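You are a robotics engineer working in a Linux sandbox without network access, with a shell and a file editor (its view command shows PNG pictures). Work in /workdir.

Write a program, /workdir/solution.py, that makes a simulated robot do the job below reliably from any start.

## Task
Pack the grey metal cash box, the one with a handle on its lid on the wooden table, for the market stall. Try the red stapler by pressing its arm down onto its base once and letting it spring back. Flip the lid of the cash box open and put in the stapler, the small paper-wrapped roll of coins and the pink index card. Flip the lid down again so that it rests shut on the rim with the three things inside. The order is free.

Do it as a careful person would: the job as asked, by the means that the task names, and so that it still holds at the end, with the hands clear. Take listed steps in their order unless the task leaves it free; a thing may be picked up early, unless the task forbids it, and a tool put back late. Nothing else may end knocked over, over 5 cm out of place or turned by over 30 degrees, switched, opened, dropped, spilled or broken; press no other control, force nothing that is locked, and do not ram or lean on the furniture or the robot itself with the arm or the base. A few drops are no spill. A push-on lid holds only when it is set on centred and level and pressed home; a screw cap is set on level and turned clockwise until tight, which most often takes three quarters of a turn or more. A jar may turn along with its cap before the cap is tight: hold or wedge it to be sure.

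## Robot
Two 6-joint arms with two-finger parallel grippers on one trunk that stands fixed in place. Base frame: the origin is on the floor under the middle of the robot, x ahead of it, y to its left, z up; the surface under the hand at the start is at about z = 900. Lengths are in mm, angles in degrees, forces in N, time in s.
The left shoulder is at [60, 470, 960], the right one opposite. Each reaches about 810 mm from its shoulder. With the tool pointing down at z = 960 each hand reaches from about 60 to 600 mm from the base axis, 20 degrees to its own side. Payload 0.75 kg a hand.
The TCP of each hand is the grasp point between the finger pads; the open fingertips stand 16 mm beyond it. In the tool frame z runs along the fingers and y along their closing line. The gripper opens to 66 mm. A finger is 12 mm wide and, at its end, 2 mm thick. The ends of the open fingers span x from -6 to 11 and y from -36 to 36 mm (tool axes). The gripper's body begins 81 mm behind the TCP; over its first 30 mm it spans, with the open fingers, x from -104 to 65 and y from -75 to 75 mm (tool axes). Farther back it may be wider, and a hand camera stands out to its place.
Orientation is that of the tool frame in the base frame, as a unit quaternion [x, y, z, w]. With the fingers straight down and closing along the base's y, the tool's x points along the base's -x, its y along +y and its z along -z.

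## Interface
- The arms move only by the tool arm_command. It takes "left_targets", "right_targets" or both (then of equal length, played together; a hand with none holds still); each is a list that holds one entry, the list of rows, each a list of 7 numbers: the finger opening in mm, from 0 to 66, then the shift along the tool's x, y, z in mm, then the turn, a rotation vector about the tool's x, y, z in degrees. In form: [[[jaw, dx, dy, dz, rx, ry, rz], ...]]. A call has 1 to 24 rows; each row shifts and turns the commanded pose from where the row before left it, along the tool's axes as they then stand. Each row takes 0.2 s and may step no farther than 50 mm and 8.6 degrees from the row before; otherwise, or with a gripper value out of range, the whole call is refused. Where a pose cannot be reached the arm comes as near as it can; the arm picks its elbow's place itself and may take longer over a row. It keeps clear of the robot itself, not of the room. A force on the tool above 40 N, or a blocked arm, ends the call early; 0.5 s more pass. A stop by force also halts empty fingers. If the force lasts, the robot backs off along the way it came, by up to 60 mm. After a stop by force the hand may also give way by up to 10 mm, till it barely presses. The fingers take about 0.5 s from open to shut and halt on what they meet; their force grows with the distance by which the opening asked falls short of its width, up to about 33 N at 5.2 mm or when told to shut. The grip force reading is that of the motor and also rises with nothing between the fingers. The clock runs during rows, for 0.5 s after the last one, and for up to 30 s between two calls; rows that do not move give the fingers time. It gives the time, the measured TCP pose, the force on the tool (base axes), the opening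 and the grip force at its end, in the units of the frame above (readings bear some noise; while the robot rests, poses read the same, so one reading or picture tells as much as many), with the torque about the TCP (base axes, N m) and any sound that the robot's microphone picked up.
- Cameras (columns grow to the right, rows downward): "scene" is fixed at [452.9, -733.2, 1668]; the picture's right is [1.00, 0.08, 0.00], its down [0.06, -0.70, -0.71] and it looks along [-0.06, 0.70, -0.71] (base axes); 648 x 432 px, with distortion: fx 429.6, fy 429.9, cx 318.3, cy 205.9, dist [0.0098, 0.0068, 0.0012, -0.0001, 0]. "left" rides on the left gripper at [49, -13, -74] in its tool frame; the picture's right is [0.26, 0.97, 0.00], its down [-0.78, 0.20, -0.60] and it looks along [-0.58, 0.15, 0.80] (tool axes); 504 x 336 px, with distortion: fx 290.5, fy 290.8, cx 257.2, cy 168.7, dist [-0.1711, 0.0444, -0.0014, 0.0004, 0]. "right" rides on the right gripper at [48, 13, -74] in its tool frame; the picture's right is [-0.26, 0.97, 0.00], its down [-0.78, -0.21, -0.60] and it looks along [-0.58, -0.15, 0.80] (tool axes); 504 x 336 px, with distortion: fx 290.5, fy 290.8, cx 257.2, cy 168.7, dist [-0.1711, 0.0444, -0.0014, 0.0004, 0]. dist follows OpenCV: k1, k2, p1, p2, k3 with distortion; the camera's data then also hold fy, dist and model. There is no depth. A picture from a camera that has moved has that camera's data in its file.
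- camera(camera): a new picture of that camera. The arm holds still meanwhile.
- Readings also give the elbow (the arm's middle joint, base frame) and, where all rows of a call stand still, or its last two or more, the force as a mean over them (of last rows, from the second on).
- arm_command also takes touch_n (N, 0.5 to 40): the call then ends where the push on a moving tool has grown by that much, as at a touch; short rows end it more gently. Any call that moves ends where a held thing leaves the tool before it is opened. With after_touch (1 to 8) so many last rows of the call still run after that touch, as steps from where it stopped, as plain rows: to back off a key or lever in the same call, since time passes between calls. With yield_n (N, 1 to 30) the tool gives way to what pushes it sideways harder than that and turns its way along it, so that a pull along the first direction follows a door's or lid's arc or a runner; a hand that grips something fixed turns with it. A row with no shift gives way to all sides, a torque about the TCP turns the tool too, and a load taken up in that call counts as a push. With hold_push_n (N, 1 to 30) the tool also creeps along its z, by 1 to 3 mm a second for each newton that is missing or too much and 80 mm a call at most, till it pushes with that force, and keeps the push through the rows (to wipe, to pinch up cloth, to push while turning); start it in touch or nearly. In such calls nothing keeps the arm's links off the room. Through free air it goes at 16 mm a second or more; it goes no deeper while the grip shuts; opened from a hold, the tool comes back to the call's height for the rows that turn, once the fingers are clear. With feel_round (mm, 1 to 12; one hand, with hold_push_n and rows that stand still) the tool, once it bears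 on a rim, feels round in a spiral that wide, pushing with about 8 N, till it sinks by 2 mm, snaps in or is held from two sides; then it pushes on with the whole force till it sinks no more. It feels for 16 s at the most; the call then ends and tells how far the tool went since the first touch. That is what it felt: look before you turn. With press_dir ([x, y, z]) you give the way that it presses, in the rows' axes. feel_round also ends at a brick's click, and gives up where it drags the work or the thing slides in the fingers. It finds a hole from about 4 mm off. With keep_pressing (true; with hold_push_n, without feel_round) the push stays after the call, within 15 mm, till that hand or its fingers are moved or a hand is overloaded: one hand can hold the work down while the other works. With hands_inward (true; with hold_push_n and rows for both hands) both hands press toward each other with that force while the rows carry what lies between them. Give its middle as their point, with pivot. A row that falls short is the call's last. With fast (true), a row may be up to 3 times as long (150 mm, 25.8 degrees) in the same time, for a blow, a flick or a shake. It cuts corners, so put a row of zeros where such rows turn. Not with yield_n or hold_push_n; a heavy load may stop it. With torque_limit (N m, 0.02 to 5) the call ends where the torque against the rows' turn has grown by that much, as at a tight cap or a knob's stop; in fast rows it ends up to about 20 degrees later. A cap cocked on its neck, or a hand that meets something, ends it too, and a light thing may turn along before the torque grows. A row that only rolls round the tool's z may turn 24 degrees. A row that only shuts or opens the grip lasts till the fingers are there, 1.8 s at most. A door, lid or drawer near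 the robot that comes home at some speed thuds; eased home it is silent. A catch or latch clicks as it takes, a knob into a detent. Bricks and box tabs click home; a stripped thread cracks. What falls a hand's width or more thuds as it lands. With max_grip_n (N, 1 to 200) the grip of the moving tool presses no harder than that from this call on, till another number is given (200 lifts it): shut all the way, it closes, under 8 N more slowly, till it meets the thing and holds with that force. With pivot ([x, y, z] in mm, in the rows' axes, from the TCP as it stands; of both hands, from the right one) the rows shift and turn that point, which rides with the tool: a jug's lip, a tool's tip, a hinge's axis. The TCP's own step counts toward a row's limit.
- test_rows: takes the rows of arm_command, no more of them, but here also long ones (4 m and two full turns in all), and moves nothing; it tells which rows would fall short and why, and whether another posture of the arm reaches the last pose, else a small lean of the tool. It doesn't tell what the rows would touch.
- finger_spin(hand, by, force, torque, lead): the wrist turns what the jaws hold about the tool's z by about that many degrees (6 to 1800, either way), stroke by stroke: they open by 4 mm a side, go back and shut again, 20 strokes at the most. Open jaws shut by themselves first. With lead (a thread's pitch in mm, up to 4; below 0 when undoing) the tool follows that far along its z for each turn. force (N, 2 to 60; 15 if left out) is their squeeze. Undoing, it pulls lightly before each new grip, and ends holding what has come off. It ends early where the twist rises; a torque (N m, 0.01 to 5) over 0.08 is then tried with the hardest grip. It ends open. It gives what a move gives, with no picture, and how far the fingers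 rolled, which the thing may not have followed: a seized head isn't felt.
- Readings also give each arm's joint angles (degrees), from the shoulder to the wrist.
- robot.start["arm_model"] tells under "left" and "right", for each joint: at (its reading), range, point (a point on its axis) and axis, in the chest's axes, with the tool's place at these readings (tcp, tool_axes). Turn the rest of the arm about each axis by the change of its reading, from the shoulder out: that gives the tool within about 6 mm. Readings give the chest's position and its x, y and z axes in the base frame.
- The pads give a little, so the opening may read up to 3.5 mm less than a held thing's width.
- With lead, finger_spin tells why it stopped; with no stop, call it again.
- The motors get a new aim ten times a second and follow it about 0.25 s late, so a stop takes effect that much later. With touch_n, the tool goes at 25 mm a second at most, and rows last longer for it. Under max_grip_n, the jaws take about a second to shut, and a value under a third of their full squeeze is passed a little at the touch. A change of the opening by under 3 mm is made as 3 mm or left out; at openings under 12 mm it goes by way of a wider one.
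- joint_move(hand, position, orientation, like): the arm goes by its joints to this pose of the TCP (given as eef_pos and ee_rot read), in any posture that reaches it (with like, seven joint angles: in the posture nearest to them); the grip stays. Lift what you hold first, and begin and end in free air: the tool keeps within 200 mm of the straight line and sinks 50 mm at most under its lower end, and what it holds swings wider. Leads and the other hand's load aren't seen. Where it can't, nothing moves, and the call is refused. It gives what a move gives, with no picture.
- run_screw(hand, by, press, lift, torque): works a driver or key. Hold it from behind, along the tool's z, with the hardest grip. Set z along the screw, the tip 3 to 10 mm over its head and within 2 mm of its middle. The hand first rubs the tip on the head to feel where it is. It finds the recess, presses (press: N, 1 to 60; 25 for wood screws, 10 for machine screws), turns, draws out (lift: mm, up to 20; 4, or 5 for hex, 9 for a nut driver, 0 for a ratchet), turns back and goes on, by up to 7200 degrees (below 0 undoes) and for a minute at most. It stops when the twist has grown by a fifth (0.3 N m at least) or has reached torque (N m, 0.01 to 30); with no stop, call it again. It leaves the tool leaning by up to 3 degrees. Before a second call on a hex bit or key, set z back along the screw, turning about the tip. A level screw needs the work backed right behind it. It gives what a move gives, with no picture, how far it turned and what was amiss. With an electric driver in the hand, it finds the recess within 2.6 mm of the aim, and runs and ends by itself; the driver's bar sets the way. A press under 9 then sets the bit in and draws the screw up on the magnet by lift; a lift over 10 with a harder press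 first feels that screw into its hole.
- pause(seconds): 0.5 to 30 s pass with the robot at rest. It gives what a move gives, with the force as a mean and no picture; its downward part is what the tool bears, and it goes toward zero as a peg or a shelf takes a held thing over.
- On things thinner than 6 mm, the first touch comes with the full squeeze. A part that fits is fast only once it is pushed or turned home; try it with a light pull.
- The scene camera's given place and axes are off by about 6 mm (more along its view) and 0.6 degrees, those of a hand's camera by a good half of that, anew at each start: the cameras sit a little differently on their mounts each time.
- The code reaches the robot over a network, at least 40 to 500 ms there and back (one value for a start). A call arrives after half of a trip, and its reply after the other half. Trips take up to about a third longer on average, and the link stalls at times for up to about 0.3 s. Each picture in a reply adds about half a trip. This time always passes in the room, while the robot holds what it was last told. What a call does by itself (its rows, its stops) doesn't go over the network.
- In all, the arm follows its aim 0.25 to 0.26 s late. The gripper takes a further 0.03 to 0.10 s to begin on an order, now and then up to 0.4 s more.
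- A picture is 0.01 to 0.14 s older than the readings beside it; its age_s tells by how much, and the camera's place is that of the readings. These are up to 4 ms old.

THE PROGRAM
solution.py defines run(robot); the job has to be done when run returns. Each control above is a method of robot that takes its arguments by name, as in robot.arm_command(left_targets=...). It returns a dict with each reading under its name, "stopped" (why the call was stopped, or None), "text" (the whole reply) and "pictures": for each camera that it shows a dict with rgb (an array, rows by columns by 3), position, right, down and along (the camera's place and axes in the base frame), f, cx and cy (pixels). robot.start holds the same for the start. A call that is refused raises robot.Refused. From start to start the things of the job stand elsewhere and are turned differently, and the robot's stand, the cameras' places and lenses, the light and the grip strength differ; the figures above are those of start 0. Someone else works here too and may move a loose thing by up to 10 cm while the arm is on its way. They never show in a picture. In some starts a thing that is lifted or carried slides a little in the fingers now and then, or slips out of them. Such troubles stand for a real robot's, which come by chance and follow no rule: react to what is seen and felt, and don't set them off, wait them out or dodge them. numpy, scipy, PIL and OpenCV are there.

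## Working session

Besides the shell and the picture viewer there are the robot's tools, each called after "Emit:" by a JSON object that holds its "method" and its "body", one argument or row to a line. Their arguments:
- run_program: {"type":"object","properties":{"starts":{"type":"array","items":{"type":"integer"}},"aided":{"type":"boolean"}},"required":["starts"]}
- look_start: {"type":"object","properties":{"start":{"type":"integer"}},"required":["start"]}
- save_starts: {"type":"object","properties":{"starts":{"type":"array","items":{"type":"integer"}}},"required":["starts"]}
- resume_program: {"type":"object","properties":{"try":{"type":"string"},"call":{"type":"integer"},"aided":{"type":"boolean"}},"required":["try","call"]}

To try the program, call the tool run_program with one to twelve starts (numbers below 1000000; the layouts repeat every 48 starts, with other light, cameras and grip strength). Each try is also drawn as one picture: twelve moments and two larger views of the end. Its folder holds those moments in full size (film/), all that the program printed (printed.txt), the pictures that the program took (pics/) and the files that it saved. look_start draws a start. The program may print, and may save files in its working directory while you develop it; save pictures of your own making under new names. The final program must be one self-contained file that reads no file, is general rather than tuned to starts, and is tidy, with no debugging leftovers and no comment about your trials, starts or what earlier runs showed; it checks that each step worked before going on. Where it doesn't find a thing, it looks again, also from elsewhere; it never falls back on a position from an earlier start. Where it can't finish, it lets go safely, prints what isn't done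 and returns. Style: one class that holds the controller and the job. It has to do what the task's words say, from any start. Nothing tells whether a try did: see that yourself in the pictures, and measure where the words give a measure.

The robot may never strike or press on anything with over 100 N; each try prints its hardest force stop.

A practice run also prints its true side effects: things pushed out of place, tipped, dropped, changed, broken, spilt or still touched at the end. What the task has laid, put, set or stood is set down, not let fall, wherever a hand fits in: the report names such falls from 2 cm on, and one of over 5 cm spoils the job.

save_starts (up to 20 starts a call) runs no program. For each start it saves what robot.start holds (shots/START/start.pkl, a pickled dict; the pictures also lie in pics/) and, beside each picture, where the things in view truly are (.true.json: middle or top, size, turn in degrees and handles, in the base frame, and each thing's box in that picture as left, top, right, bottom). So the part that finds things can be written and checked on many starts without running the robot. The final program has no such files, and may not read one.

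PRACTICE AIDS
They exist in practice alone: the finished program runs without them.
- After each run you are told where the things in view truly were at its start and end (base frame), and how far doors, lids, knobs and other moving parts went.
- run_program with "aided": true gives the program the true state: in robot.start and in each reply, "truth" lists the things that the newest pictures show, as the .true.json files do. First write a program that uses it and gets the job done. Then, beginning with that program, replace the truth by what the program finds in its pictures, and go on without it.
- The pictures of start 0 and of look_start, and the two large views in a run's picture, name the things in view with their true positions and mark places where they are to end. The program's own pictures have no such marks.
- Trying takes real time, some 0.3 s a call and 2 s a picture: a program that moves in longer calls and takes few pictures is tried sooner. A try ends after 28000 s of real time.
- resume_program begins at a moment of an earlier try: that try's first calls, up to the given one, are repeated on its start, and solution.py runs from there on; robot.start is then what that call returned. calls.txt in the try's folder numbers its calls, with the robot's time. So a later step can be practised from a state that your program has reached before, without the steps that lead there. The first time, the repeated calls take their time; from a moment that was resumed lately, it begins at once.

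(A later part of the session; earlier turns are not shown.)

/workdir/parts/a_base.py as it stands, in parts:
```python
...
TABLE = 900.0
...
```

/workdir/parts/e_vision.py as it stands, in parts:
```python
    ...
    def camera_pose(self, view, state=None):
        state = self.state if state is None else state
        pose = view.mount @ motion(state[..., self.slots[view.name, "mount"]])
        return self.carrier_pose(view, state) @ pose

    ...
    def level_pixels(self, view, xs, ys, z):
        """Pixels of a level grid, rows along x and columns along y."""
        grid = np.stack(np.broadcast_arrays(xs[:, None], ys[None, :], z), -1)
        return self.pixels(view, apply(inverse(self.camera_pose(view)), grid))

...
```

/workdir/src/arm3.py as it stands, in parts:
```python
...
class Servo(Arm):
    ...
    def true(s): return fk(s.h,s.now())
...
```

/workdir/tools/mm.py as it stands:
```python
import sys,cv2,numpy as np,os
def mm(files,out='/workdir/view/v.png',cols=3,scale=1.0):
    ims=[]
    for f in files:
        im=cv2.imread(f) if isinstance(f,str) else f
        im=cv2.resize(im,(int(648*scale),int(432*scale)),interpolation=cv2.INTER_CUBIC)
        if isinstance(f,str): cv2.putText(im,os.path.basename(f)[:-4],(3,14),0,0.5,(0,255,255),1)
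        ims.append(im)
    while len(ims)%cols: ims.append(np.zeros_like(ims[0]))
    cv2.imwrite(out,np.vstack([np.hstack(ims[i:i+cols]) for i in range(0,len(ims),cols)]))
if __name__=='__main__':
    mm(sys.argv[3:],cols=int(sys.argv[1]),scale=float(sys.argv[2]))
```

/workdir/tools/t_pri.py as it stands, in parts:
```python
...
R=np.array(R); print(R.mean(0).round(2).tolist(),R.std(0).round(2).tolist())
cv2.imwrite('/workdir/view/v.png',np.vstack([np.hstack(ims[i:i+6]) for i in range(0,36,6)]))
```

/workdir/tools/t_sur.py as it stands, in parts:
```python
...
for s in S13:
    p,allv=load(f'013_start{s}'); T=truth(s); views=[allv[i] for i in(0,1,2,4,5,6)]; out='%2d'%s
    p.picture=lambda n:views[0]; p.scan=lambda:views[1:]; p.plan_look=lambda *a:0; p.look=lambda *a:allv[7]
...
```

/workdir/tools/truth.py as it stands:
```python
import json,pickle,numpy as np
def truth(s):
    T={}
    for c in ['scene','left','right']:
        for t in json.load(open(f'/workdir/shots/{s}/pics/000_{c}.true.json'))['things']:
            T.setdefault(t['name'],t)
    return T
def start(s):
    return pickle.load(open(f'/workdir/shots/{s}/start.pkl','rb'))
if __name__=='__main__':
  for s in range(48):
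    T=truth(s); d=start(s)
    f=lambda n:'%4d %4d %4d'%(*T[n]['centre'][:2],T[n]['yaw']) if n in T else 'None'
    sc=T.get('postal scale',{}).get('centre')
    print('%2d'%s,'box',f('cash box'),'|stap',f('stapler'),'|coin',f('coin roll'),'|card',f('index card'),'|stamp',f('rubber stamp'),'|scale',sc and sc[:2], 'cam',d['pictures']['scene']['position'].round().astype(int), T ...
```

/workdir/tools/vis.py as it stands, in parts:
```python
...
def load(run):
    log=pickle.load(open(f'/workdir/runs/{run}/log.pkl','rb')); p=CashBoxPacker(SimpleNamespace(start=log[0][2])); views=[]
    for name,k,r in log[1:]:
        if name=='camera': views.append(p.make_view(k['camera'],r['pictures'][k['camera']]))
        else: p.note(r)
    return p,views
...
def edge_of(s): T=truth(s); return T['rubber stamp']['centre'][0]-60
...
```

```bash
cd /workdir; cat exp/e5.py; echo ------; cat exp/e7.py; echo ------; cat exp/e8.py; python3 tools/truth.py
```

```text
def run(robot):
    watchdog(1500)
    log=[]
    try:
        A=Servo(robot,'right',log,CAL3['right']); B=Servo(robot,'left',log,CAL3['left'])
        # hysteresis
        B.swing([380,150,1050],aim(-45,15)); B.say('free'); c0=B.c.copy(); e0=B.enc()
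        for k in [1,2,3,4,5,4,3,2,1,0,-1,-2,-3,-4,-5,-4,-3,-2,-1,0]:
            B.send([c0+np.radians([.2,.6,.4,.25,.25,.25])*k]); print(k,np.round(np.degrees(B.enc()-e0)*100).astype(int))
        # stapler
        T=B.state('stapler','stapler arm'); h=np.array(T['stapler arm']['handles'][0],float)+[-5,0,0]
        R=frame(aim(-45,5)[:,2],[0,1,0])
        B.swing(h+[0,0,60],R,jaw=12); B.say('above'); B.settle(); B.say(); B.cam()
        B.by([0,0,-36]); B.settle(); B.say('near','stapler arm')
        for i in range(11):
            B.by([0,0,-5],learn=False); B.say('press','stapler arm')
            if B.r['stopped']: break
        B.state('stapler','stapler arm'); B.to(h+[0,0,70],learn=False); B.say('up','stapler arm')
        # card drag
        c=np.array(T['index card']['centre'],float); R=frame([0,0,-1],rz(np.radians(44))[:,0])
        B.swing(c+[0,0,120],R,jaw=60); B.to(c+[0,0,25]); B.settle(); B.say('card'); B.cam()
        for i in range(5):
            B.by([0,0,-4],learn=False); B.say('down')
        z=fk('left',B.goal)[0][2]
        B.to([420,240,z],frame([0,0,-1],rz(np.radians(22))[:,0]),learn=False,step=10); B.say('drag','index card')
        B.to([372,220,z],frame([0,0,-1],[1,0,0]),learn=False,step=10); B.say('drag','index card'); B.state('index card')
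        B.by([0,0,120],learn=False); B.say('up','index card'); B.swing([300,470,1160],mat([0,1,0,0]),jaw=66)
        # lid by handle
        R=frame([.25,.7,-.67],[-1,0,0]); g=np.array([555,-110,982.+18.5])
        A.swing(g+[0,0,70],R,jaw=24); A.to(g+[0,0,10]); A.settle(); A.say('over handle')
        A.to(g-[0,0,2],learn=False,step=5); A.say('on lid'); A.cam(); A.grip(0); A.say('pinch','cash box lid','cash box'); A.cam()
        piv=np.array([646,0,954.]); p0=A.true()[0]; R0=R
        for a in (4,8,12,16,20):
            Q=ry(np.radians(a)); A.to(piv+Q@(p0-piv),Q@R0,learn=False); A.say('lift%d'%a,'cash box lid','cash box')
        A.state('cash box lid','cash box'); A.grip(30); A.say('let go','cash box lid'); A.state('cash box lid','cash box')
        A.by([-20,-60,100]); A.say()
    finally:
        pickle.dump(log,open('log.pkl','wb'))
------
def run(robot):
    watchdog(1500)
    log=[]; L=('cash box lid','cash box')
    try:
        A=Servo(robot,'right',log,CAL3['right']); A.cam('scene')
        R=frame([0,.707,-.707],[-1,0,0]); g=np.array([560,-112,982.+18.5]); piv=np.array([646,0,954.])
        A.swing(g+[0,-20,50],R,jaw=20); A.to(g+[0,0,10]); A.settle(); A.say('over handle')
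        A.to(g-[0,0,5],learn=False,step=5); A.say('on lid'); A.grip(0); A.say('pinch',*L); A.cam(); p0=A.true()[0]
        for i in range(1,7):
            A.to(p0+[1.2*i,0,4*i],learn=False); A.say('lift',*L); print(np.degrees(A.enc()-A.c))
            if A.r['stopped']: break
        A.grip(25); A.say('let go',*L); A.rows([],hold=3); A.say('wait',*L)
        A.by([-20,-40,60]); A.jm(*fk('right',A.enc())); A.goal=A.now()
        T=A.state(*L); piv=np.array(T['cash box lid']['pivot'],float); piv[1]-=22; yaw=T['cash box']['yaw']+90
        def hook(th,rad,up,el,az=15,jaw=50):
            R=aim(az+yaw,90-el,-90); tip=piv+rz(np.radians(yaw))@ry(np.radians(th))@[-rad,0,up]
            s=np.sign(R[2,1]); return tip-16*R[:,2]+s*R[:,1]*jaw/2,R
        A.swing(*hook(0,240,60,30),jaw=50); A.to(*hook(0,190,-6,25)); A.settle(); A.say('front',*L); A.cam()
        A.to(*hook(0,171,-6,25),step=5,learn=False); A.say('wall',*L); A.cam()
        for th,rad in ((2,171),(4,171),(6,171),(9,171),(12,165),(16,158),(25,158)):
            A.to(*hook(th,rad,-3,25),learn=False); A.say('up%d'%th,*L); print(np.degrees(A.enc()-A.c))
        A.cam()
        A.to(*hook(18,158,-3,25),learn=False); A.say('back',*L)
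        for th in (30,40,50,60,70,76,82,88,94):
            A.to(*hook(th,158,-3,25),learn=False); A.say('up%d'%th,*L)
        A.by([-80,-30,0]); A.say('out',*L); A.cam(); A.cam('scene')
    finally:
        pickle.dump(log,open('log.pkl','wb'))
------
def run(robot):
    watchdog(2000)
    log=[]; L=('cash box lid','cash box'); K='coin roll'; C='index card'; S='stapler'
    try:
        A=Servo(robot,'right',log,CAL3['right']); B=Servo(robot,'left',log,CAL3['left'])
        for pos,al in (([470,-200,1130],[.4,.5,-1]),([430,-80,1080],[1,0,-.5]),([520,-150,1150],[.1,.2,-1])):
            A.swing(*camview('right',pos,al,up=(-1,-.5,1)if al[2]<-.9 else (0,0,1))); A.cam()
        A.cam('scene')
        # coin
        R=aim(0,25); g=np.array([449,-129,912.5])-R[:,2]*11; R=R@rz(np.pi/2)
        A.swing(g-R[:,2]*70,R,jaw=34); A.to(g-R[:,2]*20); A.settle(); A.to(g,step=8); A.say('at coin',K); A.grip(0); A.say('grip',K)
        A.by([-10,0,80]); A.say('lift',K); R2=aim(10,25,90); A.to([560,-150,1010],R2); A.to([560,-150,935]); A.say('in',K)
        for i in range(4): A.by([0,0,-4],learn=False); A.say('down',K)
        A.grip(36); A.say('open',K); A.by([-20,0,100]); A.say('out',K); A.swing([300,-400,1160],mat([0,1,0,0])); A.state(K,C)
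        # card
        T=things(A.r); c=np.array(T[C]['centre'],float); R=frame([0,0,-1],rz(np.radians(118))[:,0])
        B.swing(c+[20,10,120],R,jaw=44); B.to(c+[20,10,25]); B.settle(); B.by([0,0,-14],learn=False,step=4); B.say('press')
        B.to([382,200,911],frame([0,0,-1],rz(np.radians(100))[:,0]),learn=False,step=8); B.say('drag',C); B.by([0,0,120]); B.say('up',C)
        T=things(B.r); c=np.array(T[C]['centre'],float); a=rz(np.radians(T[C]['yaw']))[:,0]; tip=c-a*(63.5-20); R=aim(-5,70,90); print(tip)
        sg=np.sign(R[2,1]); g=tip-16*R[:,2]+sg*R[:,1]*8
        B.swing(g+[-40,0,120],aim(-5,50,90),jaw=30); B.to(g-R[:,2]*45,R); B.settle(); B.say('pre',C); B.cam(); B.cam('scene')
        B.to(g,step=8); B.say('at',C); B.grip(0); B.say('pinch',C); B.cam(); B.cam('scene')
        B.by([-10,0,30],step=8); B.say('lift',C); B.by([0,0,110]); B.say('lift',C); T=B.state(C); p,R=B.true(); o=R.T@(np.array(T[C]['centre'])-p); print('in hand',o); B.cam()
        R2=aim(-62,55,90); B.to(np.array([567,-70,1040])-R2@o,R2); B.say('over',C); B.cam('scene')
        for z in (975,955,947,941,936):
            B.to(np.array([567,-70,z])-R2@o); B.say('lower',C)
        B.cam('scene'); B.grip(12); B.say('open',C); B.by(-R2[:,2]*12); B.say('back',C); B.by(-R2[:,2]*25); B.say('back',C); B.by([0,0,120]); B.say('out',C)
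        # stapler
        R=frame([.1,0,-1],rz(np.radians(-2))[:,1]); g=np.array([422,93,935.])
        B.swing(g+[0,0,110],R,jaw=56); B.cam('scene'); B.to(g+[0,0,25]); B.settle(); B.to(g); B.grip(0); B.say('grip',S,'stapler arm'); B.by([0,0,40]); B.say('lift',S,'stapler arm'); B.cam(); B.cam('scene')
        R2=rz(np.radians(-40))@R; B.to([400,40,975],R2); B.to([400,40,941]); B.say('low',S); B.by([0,0,-8],learn=False,step=4); B.say('low',S); B.grip(56); B.by([0,0,100]); B.say('left',S,'stapler arm')
        B.swing([300,470,1160],mat([0,1,0,0])); B.state(S,C,K)
        # shut
        T=B.state(*L); piv=np.array(T['cash box lid']['pivot'],float); piv[1]-=75
        def hook(th,rad,up,el,az=10,jaw=40):
            R=aim(az,90-el,-90); tip=piv+ry(np.radians(th))@[-rad,0,up]
            s=np.sign(R[2,1]); return tip-16*R[:,2]+s*R[:,1]*jaw/2,R
        A.swing(*hook(105,150,-60,15),jaw=40); A.settle(); A.cam(); A.cam('scene'); A.to(*hook(105,150,13,15)); A.say('in',*L); A.grip(0); A.say('pinch',*L)
        for th in (98,90,80,70):
            A.to(*hook(th,171,13,max(th-90,-8),jaw=0),learn=False); A.say('pull%d'%th,*L)
        A.to(*hook(68,160,8,0,jaw=30),jaw=30,learn=False); A.say('loose',*L)
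        for th,rad,up in ((55,158,0),(30,158,-3),(12,160,-3),(5,162,-3),(2.5,165,-3)):
            A.to(*hook(th,rad,up,25,jaw=50),jaw=50,learn=False); A.say('down%d'%th,*L)
        A.to(*hook(1,180,-3,25,jaw=50),learn=False,step=4); A.say('off',*L); A.by([-40,0,20]); A.say('off',*L); A.by([0,0,100]); A.cam('scene')
    finally:
        pickle.dump(log,open('log.pkl','wb'))
 0 box  549 -229 -177 |stap  382  -22  -33 |coin  319 -398  -97 |card  384  185  127 |stamp  350 -480   90 |scale [420.0, -710.0] cam [ 453 -733 1668] [250.0, 168.0, 53.0] 900.0
 1 box  492  -13  172 |stap  350  147  163 |coin  417 -268  -51 |card  331  347  110 |stamp  350 -281   90 |scale [420.0, -610.0] cam [ 406 -580 1822] [250.0, 168.0, 53.0] 900.0
 2 box  534   53    3 |stap  435  232   -9 |coin  361    6   94 |card  442  423   43 |stamp  400 -217   90 |scale [470.0, -560.0] cam [ 675 -634 1793] [250.0, 168.0, 53.0] 900.0
 3 box  560  -80  -90 |stap  421   94   -3 |coin  449 -129  -90 |card  460  256   44 |stamp  400 -330   90 |scale [470.0, -560.0] cam [-146  530 1652] [250.0, 168.0, 53.0] 900.0
 4 box  591 -108 -162 |stap  412  144  143 |coin  365 -274  110 |card  352  322   11 |stamp  350 -380   90 |scale [420.0, -610.0] cam [  -5  527 1753] [250.0, 168.0, 53.0] 900.0
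 5 box  636 -202  -87 |stap  485   57  -95 |coin  410 -199  -99 |card  422  261   91 |stamp  450 -382   90 |scale [520.0, -710.0] cam [ 352 -705 1721] [250.0, 168.0, 53.0] 900.0
 6 box  561  -69   -4 |stap  398  117  156 |coin  387 -292  -80 |card  402  276 -113 |stamp  400 -380   90 |scale [470.0, -610.0] cam [-142 -544 1617] [250.0, 168.0, 53.0] 900.0
 7 box  620 -119   -3 |stap  422  -54   89 |coin  384 -240  168 |card  395  235  -39 |stamp  400 -430   90 |scale [470.0, -660.0] cam [ 752 -574 1786] [250.0, 168.0, 53.0] 900.0
 8 box  553 -199   82 |stap  387   21 -119 |coin  392 -288  108 |card  400  140    0 |stamp  400 -430   90 |scale [470.0, -660.0] cam [ 202  543 1836] [250.0, 168.0, 53.0] 900.0
 9 box  594 -108  170 |stap  367   33  -87 |coin  347 -165  142 |card  392  183   -6 |stamp  350 -380   90 |scale [420.0, -610.0] cam [  78 -446 1850] [250.0, 168.0, 53.0] 900.0
10 box  569 -138    5 |stap  340  -29  -45 |coin  399 -308   81 |card  375  219   46 |stamp  350 -380   90 |scale [420.0, -610.0] cam [ 696 -735 1574] [250.0, 168.0, 53.0] 900.0
11 box  547 -167  -86 |stap  395  -26   96 |coin  354 -207  -99 |card  409  217  117 |stamp  400 -430   90 |scale [470.0, -660.0] cam [-353 -644 1916] [250.0, 168.0, 53.0] 900.0
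12 box  492 -119   90 |stap  352   99  132 |coin  357 -175  151 |card  383  277 -164 |stamp  350 -380   90 |scale [420.0, -710.0] cam [ -30 -644 1651] [250.0, 168.0, 53.0] 900.0
13 box  522 -211   79 |stap  469   67 -116 |coin  389 -213   90 |card  398  215  147 |stamp  400 -430   90 |scale [470.0, -660.0] cam [ 649 -742 1594] [250.0, 168.0, 53.0] 900.0
14 box  590 -195  180 |stap  449    4 -153 |coin  465 -320   10 |card  412  176    7 |stamp  400 -430   90 |scale [470.0, -660.0] cam [ 746 -538 1811] [250.0, 168.0, 53.0] 900.0
15 box  499 -247  -88 |stap  409   58 -154 |coin  357 -110  -44 |card  353  213  164 |stamp  350 -384   90 |scale [420.0, -710.0] cam [ 255 -857 2038] [250.0, 168.0, 53.0] 900.0
16 box  573 -196 -174 |stap  331  -24  -80 |coin  331 -316   98 |card  388  156  101 |stamp  350 -478   90 |scale [420.0, -810.0] cam [ 514 -758 1618] [250.0, 168.0, 53.0] 900.0
17 box  459   56   14 |stap  453  243  -20 |coin  427 -137   17 |card  417  398   22 |stamp  400 -217   90 |scale [470.0, -560.0] cam [ 651  518 1865] [250.0, 168.0, 53.0] 900.0
18 box  439   65   91 |stap  345  272   39 |coin  422 -157  136 |card  355  416 -171 |stamp  350 -212   90 |scale [420.0, -560.0] cam [ 302 -568 1888] [250.0, 168.0, 53.0] 900.0
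19 box  533 -168   95 |stap  377  114  166 |coin  374 -149 -136 |card  343  278    6 |stamp  350 -380   90 |scale [420.0, -610.0] cam [ 573 -724 1634] [250.0, 168.0, 53.0] 900.0
20 box  503  -76  -62 |stap  386  203  -10 |coin  321 -112   48 |card  355  314  157 |stamp  350 -274   90 |scale [420.0, -610.0] cam [ 517 -786 1557] [250.0, 168.0, 53.0] 900.0
21 box  556 -213 -176 |stap  389   -8   27 |coin  311 -271 -106 |card  340  125   77 |stamp  350 -481   90 |scale [420.0, -810.0] cam [-185 -415 1698] [250.0, 168.0, 53.0] 900.0
22 box  607 -278  173 |stap  367 -148  -70 |coin  358 -332  -96 |card  349   98    6 |stamp  350 -576   90 |scale None cam [ 558 -460 1848] [250.0, 168.0, 53.0] 900.0
23 box  603 -232  175 |stap  360 -134  -20 |coin  383 -332   73 |card  379  188  -91 |stamp  350 -480   90 |scale None cam [ 474 -585 1749] [250.0, 168.0, 53.0] 900.0
24 box  490  -78   -3 |stap  434  117  138 |coin  410 -239   27 |card  437  279  164 |stamp  400 -330   90 |scale [470.0, -560.0] cam [ 824  618 1651] [250.0, 168.0, 53.0] 900.0
25 box  628 -207   78 |stap  508   29   -5 |coin  466 -213   85 |card  502  160  -74 |stamp  450 -468   90 |scale None cam [ 123 -536 1806] [250.0, 168.0, 53.0] 900.0
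26 box  626 -173  -87 |stap  433   73  -76 |coin  479 -249   69 |card  525  286   93 |stamp  450 -380   90 |scale [520.0, -610.0] cam [ 397 -649 1788] [250.0, 168.0, 53.0] 900.0
27 box  577 -101  -77 |stap  403   33  -63 |coin  366 -122 -144 |card  445  198  -48 |stamp  400 -331   90 |scale [470.0, -660.0] cam [ -99 -445 1746] [250.0, 168.0, 53.0] 900.0
28 box  538  -70   12 |stap  470  134    0 |coin  497 -265   48 |card  462  225   10 |stamp  400 -316   90 |scale [470.0, -660.0] cam [ 106  510 1822] [250.0, 168.0, 53.0] 900.0
29 box  534 -126  -90 |stap  391  168  143 |coin  354  -83   95 |card  421  334 -126 |stamp  400 -271   90 |scale [470.0, -610.0] cam [-121 -580 1630] [250.0, 168.0, 53.0] 900.0
30 box  473 -134 -179 |stap  447   32   28 |coin  482 -281  157 |card  409  234  160 |stamp  400 -430   90 |scale [470.0, -660.0] cam [ 726 -625 1694] [250.0, 168.0, 53.0] 900.0
31 box  522 -134   91 |stap  352  -29 -128 |coin  316 -183 -151 |card  361  319 -148 |stamp  350 -380   90 |scale [420.0, -610.0] cam [ 206 -572 1810] [250.0, 168.0, 53.0] 900.0
32 box  547  -50   11 |stap  363  146  -10 |coin  392 -229  111 |card  407  305  -34 |stamp  350 -330   90 |scale [420.0, -560.0] cam [ 222 -575 1812] [250.0, 168.0, 53.0] 900.0
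33 box  593  -90   12 |stap  359    6   83 |coin  377 -124   76 |card  369  224 -117 |stamp  350 -364   90 |scale [420.0, -710.0] cam [ -92 -559 1651] [250.0, 168.0, 53.0] 900.0
34 box  523  -71   -4 |stap  323   39   70 |coin  321 -229 -159 |card  385  282   49 |stamp  350 -380   90 |scale [420.0, -610.0] cam [ -84  561 1688] [250.0, 168.0, 53.0] 900.0
35 box  626 -189    1 |stap  438  -10  -34 |coin  431 -183   49 |card  441  111  -12 |stamp  400 -424   90 |scale [470.0, -760.0] cam [ 649 -623 1787] [250.0, 168.0, 53.0] 900.0
36 box  400  -36  -20 |stap  381  167  153 |coin  422 -263 -140 |card  379  309   47 |stamp  350 -273   90 |scale [420.0, -610.0] cam [-224 -906 1803] [250.0, 168.0, 53.0] 900.0
37 box  545 -130   91 |stap  350   45  109 |coin  327 -241   23 |card  337  275   59 |stamp  350 -380   90 |scale [420.0, -610.0] cam [-128 -480 1720] [250.0, 168.0, 53.0] 900.0
38 box  561 -111  -16 |stap  364  107  -15 |coin  324 -178    6 |card  376  238  133 |stamp  350 -386   90 |scale [420.0, -710.0] cam [  -7 -598 1692] [250.0, 168.0, 53.0] 900.0
39 box  519   54 -171 |stap  485  223    1 |coin  494 -145 -127 |card  445  318  -27 |stamp  450 -235   90 |scale [520.0, -560.0] cam [ 579  532 1858] [250.0, 168.0, 53.0] 900.0
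40 box  505  -60  -90 |stap  374  111  -87 |coin  358  -24    2 |card  416  378  125 |stamp  350 -270   90 |scale [420.0, -610.0] cam [  25  680 1692] [250.0, 168.0, 53.0] 900.0
41 box  527  -86   92 |stap  396  196   -7 |coin  334  -13   47 |card  356  324 -121 |stamp  350 -272   90 |scale [420.0, -610.0] cam [-169  431 1727] [250.0, 168.0, 53.0] 900.0
42 box  471   20  175 |stap  358  213  -14 |coin  388 -133  147 |card  411  386  -19 |stamp  350 -280   90 |scale [420.0, -610.0] cam [ 341 -581 1887] [250.0, 168.0, 53.0] 900.0
43 box  527 -130  -94 |stap  358   64  100 |coin  328 -144  -51 |card  355  237  -39 |stamp  350 -377   90 |scale [420.0, -710.0] cam [-242  675 1999] [250.0, 168.0, 53.0] 900.0
44 box  642 -208  -95 |stap  491  132  -51 |coin  484 -138   84 |card  508  272   88 |stamp  450 -382   90 |scale [520.0, -710.0] cam [ 350 -641 1796] [250.0, 168.0, 53.0] 900.0
45 box  615 -111   18 |stap  363   39  135 |coin  332 -297 -140 |card  407  243   20 |stamp  350 -377   90 |scale [420.0, -710.0] cam [ 595 -783 1586] [250.0, 168.0, 53.0] 900.0
46 box  560   -4 -157 |stap  420  172    0 |coin  370 -171  -71 |card  418  277 -127 |stamp  350 -278   90 |scale [420.0, -610.0] cam [-130  388 1751] [250.0, 168.0, 53.0] 900.0
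47 box  602 -211  174 |stap  330  -49   79 |coin  372 -366  -36 |card  356  181  149 |stamp  350 -480   90 |scale None cam [ 538 -710 2127] [250.0, 168.0, 53.0] 900.0
```

View /workdir/start0/pics/000_scene.png

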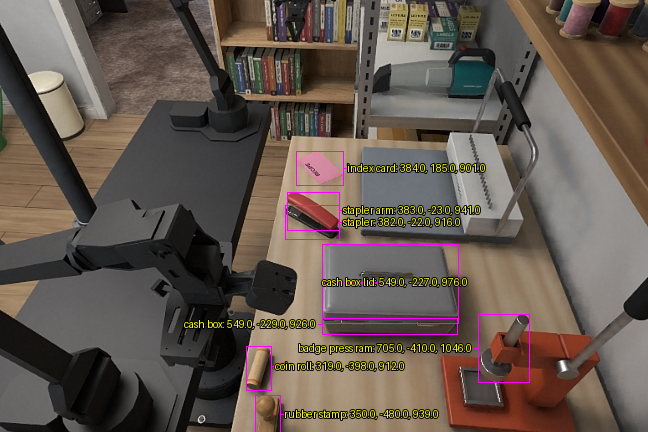

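```bash
cd /workdir; ls runs/012_start3 runs/012_start3/film runs/012_start3/pics; cat runs/012_start3/printed.txt | cut -c1-260 | head -90; python3 -c "
import json;print(json.dumps(json.load(open('shots/8/pics/000_scene.true.json'))['things'])[:3000])"
```

```text
runs/012_start3:
calls.txt
film
film.png
log.pkl
pics
printed.txt
solution.py

runs/012_start3/film:
00_73s.png
01_91s.png
02_110s.png
03_137s.png
04_168s.png
05_193s.png
06_221s.png
07_241s.png
08_259s.png
09_299s.png
10_307s.png
11_335s.png

runs/012_start3/pics:
132_right.json
132_right.png
135_right.json
135_right.png
139_right.json
139_right.png
140_scene.json
140_scene.png
160_scene.json
160_scene.png
174_left.json
174_left.png
175_scene.json
175_scene.png
178_left.json
178_left.png
179_scene.json
179_scene.png
182_scene.json
182_scene.png
183_left.json
183_left.png
185_scene.json
185_scene.png
191_scene.json
191_scene.png
199_scene.json
199_scene.png
205_left.json
205_left.png
206_scene.json
206_scene.png
214_scene.json
214_scene.png
215_scene.json
215_scene.png
217_right.json
217_right.png
218_scene.json
218_scene.png
235_scene.json
235_scene.png
at coin t 186.7 p [ 444.3 -128.8  922.7] e [-0.   0.2  0.2] F [1 5 7] w 33.8 0.2  ('coin ', 449.0, -129.0, 912.0, -90.0, 0)
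grip t 188.2 p [ 444.8 -128.4  921.9] e [ 0.5  0.6 -0.6] F [1 2 6] w 23.2 26.9  ('coin ', 451.0, -129.0, 913.0, -91.0, 3)
lift t 190.4 p [ 432.6 -130.3  994.6] e [-1.8 -1.3 -7.9] F [  0  -1 -12] w 23.2 27.3  ('coin ', 438.0, -131.0, 985.0, -91.0, 4)
in t 195.2 p [ 558.1 -150.3  931.2] e [-1.9 -0.3 -3.8] F [5 2 4] w 23.2 26.9  ('coin ', 564.0, -149.0, 923.0, -80.0, 3)
down t 196.4 p [ 558.2 -150.3  927.6] e [-1.8 -0.3 -3.4] F [4 3 4] w 23.2 26.4  ('coin ', 565.0, -149.0, 920.0, -80.0, 3)
down t 197.7 p [ 558.9 -149.5  924.9] e [-1.1  0.5 -2.1] F [5 3 7] w 23.2 26.8  ('coin ', 565.0, -149.0, 917.0, -80.0, 3)
down t 199.0 p [ 559.8 -149.   924.8] e [-0.2  1.   1.8] F [0 0 6] w 23.2 27.2  ('coin ', 566.0, -148.0, 917.0, -80.0, 2)
down t 200.2 p [ 560.5 -148.4  924.4] e [0.5 1.6 5.4] F [ 1  2 10] w 23.2 26.7  ('coin ', 567.0, -147.0, 917.0, -80.0, 2)
open t 202.5 p [ 560.7 -148.6  924.5] e [0.7 1.4 5.5] F [4 1 0] w 36.3 0.1  ('coin ', 566.0, -148.0, 916.0, -80.0, 0)
out t 205.2 p [ 541.8 -150.8 1021.2] e [ 1.8 -0.8  2.2] F [-2 -1 -9] w 36.3 0.0  ('coin ', 566.0, -148.0, 916.0, -80.0, 0)
    ('coin ', 566.0, -148.0, 916.0, -80.0, 0) ('index', 381.0, 237.0, 901.0, 28.0, 0)
press t 221.1 p [401.9 246.1 915.5] e [ 0.9 -0.9  3.5] F [ 2  1 12] w 44.3 1.2 
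drag t 223.8 p [384.  201.8 915.6] e [2.  1.8 4.6] F [-10  10   3] w 44.3 0.6  ('index', 368.0, 201.0, 901.0, 22.0, 0)
up t 226.4 p [ 382.3  199.  1026.8] e [ 0.3 -1.  -4.2] F [-1 -1 -8] w 44.0 0.0  ('index', 368.0, 201.0, 901.0, 22.0, 0)
[327.7 184.7 901. ]
pre t 235.1 p [273.5 190.2 928.8] e [ 0.2  0.8 -0.6] F [ 1 -3  5] w 30.1 0.1  ('index', 368.0, 201.0, 901.0, 22.0, 0)
at t 238.6 p [313.3 185.8 914.5] e [-2.1  0.   0.6] F [-5 11  5] w 30.1 0.1  ('index', 373.0, 201.0, 901.0, 21.0, 0)
pinch t 240.1 p [314.2 184.  915.2] e [-1.2 -1.8  1.3] F [-4  8  7] w 3.1 26.7  ('index', 377.0, 200.0, 907.0, 21.0, 6)
lift t 243.2 p [304.  184.9 944.8] e [-1.4 -0.9  0.8] F [  0   1 -11] w 1.2 27.0  ('index', 366.0, 201.0, 924.0, 23.0, 19)
lift t 245.7 p [ 306.3  187.5 1053.5] e [ 0.9  1.8 -0.5] F [  3  -1 -10] w 1.2 26.8  ('index', 369.0, 203.0, 1033.0, 24.0, 19)
    ('index', 369.0, 203.0, 1033.0, 24.0, 19)
in hand [20.   1.6 64.7]
over t 251.2 p [ 525.8  -29.4 1072.5] e [ 1.8  2.4 -3.3] F [-22  17  -8] w 1.2 26.9  ('index', 566.0, -67.0, 1043.0, -30.0, 34)
lower t 254.0 p [ 527.2  -28.4 1005.9] e [ 3.2  3.4 -5. ] F [ 4 -2  5] w 1.2 27.2  ('index', 568.0, -66.0, 976.0, -30.0, 34)
lower t 255.3 p [525.5 -30.9 987.4] e [ 1.5  0.9 -3.4] F [ 4 -2  7] w 1.2 26.8  ('index', 566.0, -69.0, 958.0, -31.0, 34)
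lower t 256.5 p [524.7 -31.2 982.4] e [ 0.6  0.6 -0.4] F [ 5 -3  7] w 1.2 26.8  ('index', 566.0, -70.0, 954.0, -31.0, 33)
lower t 257.8 p [524.6 -31.3 978.8] e [0.6 0.4 2. ] F [ 4 -3  8] w 1.2 26.7  ('index', 566.0, -71.0, 952.0, -31.0, 31)
lower t 259.1 p [524.4 -30.7 974.3] e [0.4 1.  2.5] F [ 5 -3  9] w 1.6 27.3  ('index', 567.0, -71.0, 949.0, -31.0, 28)
open t 261.1 p [522.  -31.5 968.8] e [-2.   0.3 -3. ] F [ 3 -2  6] w 11.5 0.0  ('index', 566.0, -67.0, 937.0, -26.0, 32)
back t 262.3 p [518.9 -23.2 976.7] e [-0.5 -0.1 -2. ] F [ 18 -17  -4] w 11.5 0.0  ('index', 569.0, -66.0, 937.0, -29.0, 32)
back t 264.0 p [510.2  -4.  992.6] e [ 0.4  1.  -0.4] F [ 18 -13  -2] w 11.5 0.1  ('index', 565.0, -62.0, 905.0, -30.0, 0)
out t 266.7 p [ 510.7   -7.  1110.3] e [ 0.9 -2.  -2.8] F [-20  16 -10] w 11.5 0.1  ('index', 565.0, -62.0, 905.0, -30.0, 0)
grip t 281.0 p [422.8  94.3 932.8] e [ 0.8  1.3 -2.2] F [ 2 -4 11] w 31.6 27.0  ('stapl', 422.0, 94.0, 916.0, -2.0, 0) ('r arm', -0.0)
lift t 283.1 p [421.8  93.3 975.7] e [-0.2  0.3  0.7] F [  0  -1 -12] w 31.6 27.1  ('stapl', 421.0, 93.0, 958.0, -2.0, 1) ('r arm', -0.0)
low t 288.7 p [398.2  40.4 935. ] e [-1.8  0.4 -6. ] F [ 6 -6  4] w 31.6 26.7  ('stapl', 398.0, 40.0, 918.0, -42.0, 1)
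low t 290.6 p [397.8  39.7 932.3] e [-2.2 -0.3 -0.7] F [ 12 -14  13] w 31.6 27.4  ('stapl', 397.0, 40.0, 916.0, -42.0, 0)
left t 294.5 p [ 400.6   40.6 1037.8] e [0.6 0.6 4.8] F [-20  23 -14] w 55.8 0.1  ('stapl', 397.0, 40.0, 916.0, -42.0, 0) ('r arm', -0.0)
    ('stapl', 397.0, 40.0, 916.0, -42.0, 0) ('index', 565.0, -62.0, 905.0, -30.0, 0) ('coin ', 566.0, -148.0, 916.0, -80.0, 0)
    ('x lid', 105.0) ('cash ', 564.0, -79.0, 926.0, -90.0, 0)
in t 309.1 p [ 691.8 -153.2 1121.3] e [0.6 1.6 2.3] F [-21 -14  -5] w 40.3 0.1  ('x lid', 105.0) ('cash ', 564.0, -79.0, 926.0, -90.0, 0)
pinch t 310.6 p [ 692.8 -151.4 1112.9] e [ 1.6  3.4 -6. ] F [1 2 1] w 4.7 26.7  ('x lid', 103.5) ('cash ', 570.0, -80.0, 926.0, -88.0, 0)
pull98 t 312.4 p [ 670.7 -152.5 1117. ] e [-0.4  3.2 -6.7] F [19 14 -3] w 4.3 27.3  ('x lid', 95.7) ('cash ', 570.0, -80.0, 926.0, -88.0, 0)
pull90 t 314.1 p [ 647.5 -152.6 1117.2] e [ 0.3  3.2 -7.8] F [20 13 -3] w 4.3 27.2  ('x lid', 87.9) ('cash ', 570.0, -80.0, 926.0, -88.0, 0)
pull80 t 315.9 p [ 618.6 -153.5 1113.6] e [ 1.1  2.3 -8.9] F [18 13 -4] w 4.0 27.3  ('x lid', 77.8) ('cash ', 570.0, -80.0, 926.0, -88.0, 0)
pull70 t 317.6 p [ 591.6 -154.4 1106.7] e [  3.5   1.4 -10.2] F [22 14 -7] w 2.8 27.5  ('x lid', 68.2) ('cash ', 570.0, -80.0, 926.0, -88.0, 0)
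loose t 319.4 p [ 582.6 -154.5 1112. ] e [ 0.9  1.3 -8.3] F [ -1  -1 -12] w 30.4 0.4  ('x lid', 59.5) ('cash ', 570.0, -80.0, 926.0, -88.0, 0)
down55 t 321.9 p [ 555.8 -153.8 1103.8] e [ 0.3 -0.1 -9. ] F [  1  -2 -12] w 50.8 0.9  ('x lid', 50.0) ('cash ', 569.0, -81.0, 926.0, -89.0, 0)
down30 t 323.9 p [ 511.3 -154.1 1050.8] e [ 3.5 -0.4 -9. ] F [18 15 -5] w 50.8 1.0  ('x lid', 26.2) ('cash ', 568.0, -81.0, 927.0, -89.0, 0)
down12 t 325.8 p [ 490.2 -154.2 1015.1] e [ 1.2 -0.5  1.3] F [4 2 3] w 50.8 0.7  ('x lid', 13.0) ('cash ', 564.0, -82.0, 926.0, -90.0, 0)
down5 t 327.1 p [ 485.9 -154.6  994.4] e [ 1.4 -0.9 -0.1] F [4 1 3] w 50.8 0.6  ('x lid', 5.8) ('cash ', 564.0, -82.0, 926.0, -90.0, 0)
down2 t 328.3 p [ 482.2 -154.3  987.8] e [ 1.1 -0.6  0.2] F [4 3 4] w 50.8 0.9  ('x lid', 3.2) ('cash ', 564.0, -82.0, 926.0, -90.0, 0)
off t 330.4 p [ 467.5 -153.6  985.4] e [1.4 0.1 1.8] F [11 12 -4] w 50.5 0.1  ('heard', 'click') ('x lid', -0.0) ('cash ', 564.0, -82.0, 926.0, -90.0, 0)
off t 332.2 p [ 428.4 -152.  1004.6] e [2.3 1.7 1.1] F [11 11 -4] w 50.5 0.0  ('x lid', -0.0) ('cash ', 564.0, -82.0, 926.0, -90.0, 0)
[{"name": "stapler arm", "centre": [386.0, 20.0, 941.0], "handles": [[407.0, 56.0, 956.0]], "moves": "turns", "axis": [-0.87, 0.49, 0.0], "pivot": [358.0, -31.0, 924.0], "now": -0.0, "shut_open": [0.0, 9.0], "box": [263, 262, 327, 317]}, {"name": "cash box lid", "centre": [555.0, -199.0, 976.0], "handles": [[639.0, -211.0, 960.0]], "moves": "turns", "axis": [-0.14, -0.99, 0.0], "pivot": [468.0, -187.0, 954.0], "now": -0.0, "shut_open": [0.0, 105.0], "box": [184, 127, 308, 235]}, {"name": "stapler", "centre": [387.0, 21.0, 916.0], "size": [150.0, 38.0, 32.0], "yaw": -119.0, "tilt": 0, "foot_top_z": [900.0, 932.0], "box": [261, 276, 328, 329]}, {"name": "cash box", "centre":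 [553.0, -199.0, 926.0], "size": [250.0, 168.0, 53.0], "yaw": 82.0, "tilt": 0, "foot_top_z": [900.0, 953.0], "box": [184, 155, 308, 249]}, {"name": "coin roll", "centre": [392.0, -288.0, 912.0], "size": [70.0, 27.0, 25.0], "yaw": 108.0, "tilt": 0, "foot_top_z": [900.0, 925.0], "box": [327, 164, 340, 195]}, {"name": "index card", "centre": [400.0, 140.0, 901.0], "size": [127.0, 76.0, 2.0], "yaw": 0.0, "tilt": 0, "foot_top_z": [900.0, 902.0], "box": [226, 327, 309, 385]}, {"name": "rubber stamp", "centre": [400.0, -430.0, 939.0], "size": [62.0, 32.0, 78.0], "yaw": 90.0, "tilt": 0, "foot_top_z": [900.0, 978.0], "handles": [[400.0, -430.0, 961.0]], "box": [335, 114, 353, 149]}, {"name": "postal scale tare button", "centre": [384.0, -715.0, 919.0], "handles": [[384.0, -715.0, 921.0]], "moves": "slides", "axis": [0.0, 0.0, -1.0], "now": -0.0, "shut_open": [0.0, 2.0], "box": [372, 63, 378, 67]}, {"name": "postal scale", "centre": [470.0, -660.0, 909.0], "size": [170.0, 220.0, 18.0], "yaw": -90.0, "tilt": 0, "foot_top_z": [900.0, 918.0], "box": [292, 49, 385, 100]}, {"name": "microwave door", "centre": [56.0, -758.0, 1001.0], "handles": [[-104.0, -706.0, 1001.0]], "moves": "turns", "axis": [0.0, 0.0, -1.0], "pivot": [243.0, -744.0, 995.0], "now": 0.0, "shut_open": [0.0, 100.0], "box": [426, -15, 610, 106]}]
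```

```bash
cd /workdir; cat runs/011_start3/printed.txt | cut -c1-200 | head -24; cat > tools/t_edge.py <<'EOF'
from vis import *
ims=[]
for s,i in ((12,7),(18,7),(36,7),(12,3),(18,3),(22,3),(25,3),(35,3),(44,3)):
    p,allv=load(f'013_start{s}'); v=allv[i]; im=v.rgb[...,::-1].clip(0,255).astype(np.uint8).copy()
    for u in p.level_pixels(v,np.array([edge_of(s)*1.]),np.arange(-500,500,20.),TABLE)[0]: cv2.circle(im,tuple(int(a) for a in u),1,(0,255,0),-1)
    cv2.putText(im,f'{s} {v.name} x={p.camera_pose(v)[0,3]-edge_of(s):.0f}',(5,20),0,.6,(0,255,255),2); ims.append(im)
cv2.imwrite('/workdir/view/v.png',np.vstack([np.hstack(ims[i:i+3]) for i in (0,3,6)]))
EOF
cd tools && python3 t_edge.py
```

```text
over handle t 89.1 p [ 560.4 -110.9 1010.7] e [0.4 1.1 0.2] F [-26 -13  -6] w 20.5 0.2 
on lid t 91.0 p [ 561.6 -111.3  996.2] e [1.6 0.7 0.7] F [22  6 13] w 20.8 0.1 
pinch t 92.5 p [ 560.9 -110.5  996.1] e [0.9 1.5 0.6] F [12  3 10] w 7.8 26.9  ('x lid', -0.0) ('cash ', 561.0, -80.0, 927.0, -90.0, 0)
lift t 94.2 p [ 560.9 -110.4  996.2] e [-1.3  0.2 -3.8] F [-29 -12  -9] w 7.8 27.4  ('x lid', -0.0) ('cash ', 561.0, -80.0, 927.0, -90.0, 0)
[-0.1  0.4  1.5  0.  -0.4 -0.4]
lift t 95.5 p [ 561.5 -110.2  996.3] e [-1.9  0.3 -7.8] F [-33 -14 -12] w 7.8 27.6  ('x lid', 0.0) ('cash ', 562.0, -80.0, 927.0, -90.0, 0)
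[ 0.   1.1  0.8 -0.5  0.3 -0.1]
lift t 96.8 p [ 562.3 -110.1  996.6] e [ -2.3   0.4 -11.5] F [-34 -15 -14] w 7.8 27.2  ('x lid', 0.1) ('cash ', 562.0, -80.0, 927.0, -90.0, 0)
[ 0.1  1.2  1.2 -0.6  0.1 -0.1]
STOP rows stopped in row 2 (right hand): the force on the tool passed its limit at 40 N (the readings are from after the stop); the commanded pose is now the measured one
lift t 98.4 p [ 563.4 -110.   996.5] e [ -2.3   0.5 -15.6] F [ 0 -1 -2] w 7.8 26.8 stopped in row 2 (right hand): the force on the tool passed its limit at 40 N (t ('stops so far', '1, the hardest at 
[ 0.1  1.4  1.4 -0.8 -0.  -0.2]
let go t 99.8 p [ 563.3 -109.9  996.6] e [ -2.5   0.6 -15.5] F [-10  -4  -2] w 24.5 0.1  ('stops so far', '1, the hardest at 40 N') ('x lid', -0.0) ('cash ', 563.0, -80.0, 927.0, -89.0, 0)
wait t 101.3 p [ 563.3 -109.9  996.6] e [ -2.5   0.6 -15.5] F [-9 -5 -2] w 24.5 0.0  ('stops so far', '1, the hardest at 40 N') ('x lid', -0.0) ('cash ', 563.0, -80.0, 927.0, -89.0, 0)
    ('x lid', -0.0) ('cash ', 563.0, -80.0, 927.0, -89.0, 0)
front t 111.8 p [ 456.1 -105.8  977.9] e [ 0.8 -0.4 -0.6] F [-4 -3  4] w 49.9 0.1  ('stops so far', '1, the hardest at 40 N') ('x lid', -0.0) ('cash ', 563.0, -80.0, 927.0, -89.0, 0)
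wall t 114.5 p [ 473.6 -104.7  980.2] e [-0.6  0.4  1.8] F [-16 -15   1] w 50.2 1.1  ('stops so far', '1, the hardest at 40 N') ('x lid', -0.0) ('cash ', 564.0, -79.0, 927.0, -90.0, 0)
up2 t 116.2 p [ 473.  -108.1  981.4] e [-1.2 -3.1 -6. ] F [ -2   0 -12] w 50.2 1.1  ('stops so far', '1, the hardest at 40 N') ('x lid', 0.0) ('cash ', 564.0, -79.0, 927.0, -90.0, 0)
[ 0.2  2.4  1.3 -0.1  0.   0.3]
up4 t 117.5 p [ 473.5 -108.2  982. ] e [ -0.9  -3.1 -11.3] F [  0   1 -14] w 50.5 1.4  ('stops so far', '1, the hardest at 40 N') ('x lid', 0.1) ('cash ', 564.0, -79.0, 927.0, -90.0, 0)
[0.2 3.  1.3 0.1 0.1 0.3]
up6 t 119.0 p [ 474.  -108.1  993.3] e [-0.9 -3.1 -6. ] F [ -4  -2 -11] w 50.5 1.6  ('stops so far', '1, the hardest at 40 N') ('x lid', 3.9) ('cash ', 564.0, -79.0, 927.0, -90.0, 0)
[ 0.2  2.5  1.1  0.5  0.2 -0.2]
up9 t 120.2 p [ 475.1 -107.2 1002.2] e [-0.8 -2.1 -6. ] F [ -2  -3 -12] w 50.2 1.7  ('stops so far', '1, the hardest at 40 N') ('x lid', 6.9) ('cash ', 564.0, -79.0, 927.0, -90.0, 0)
```

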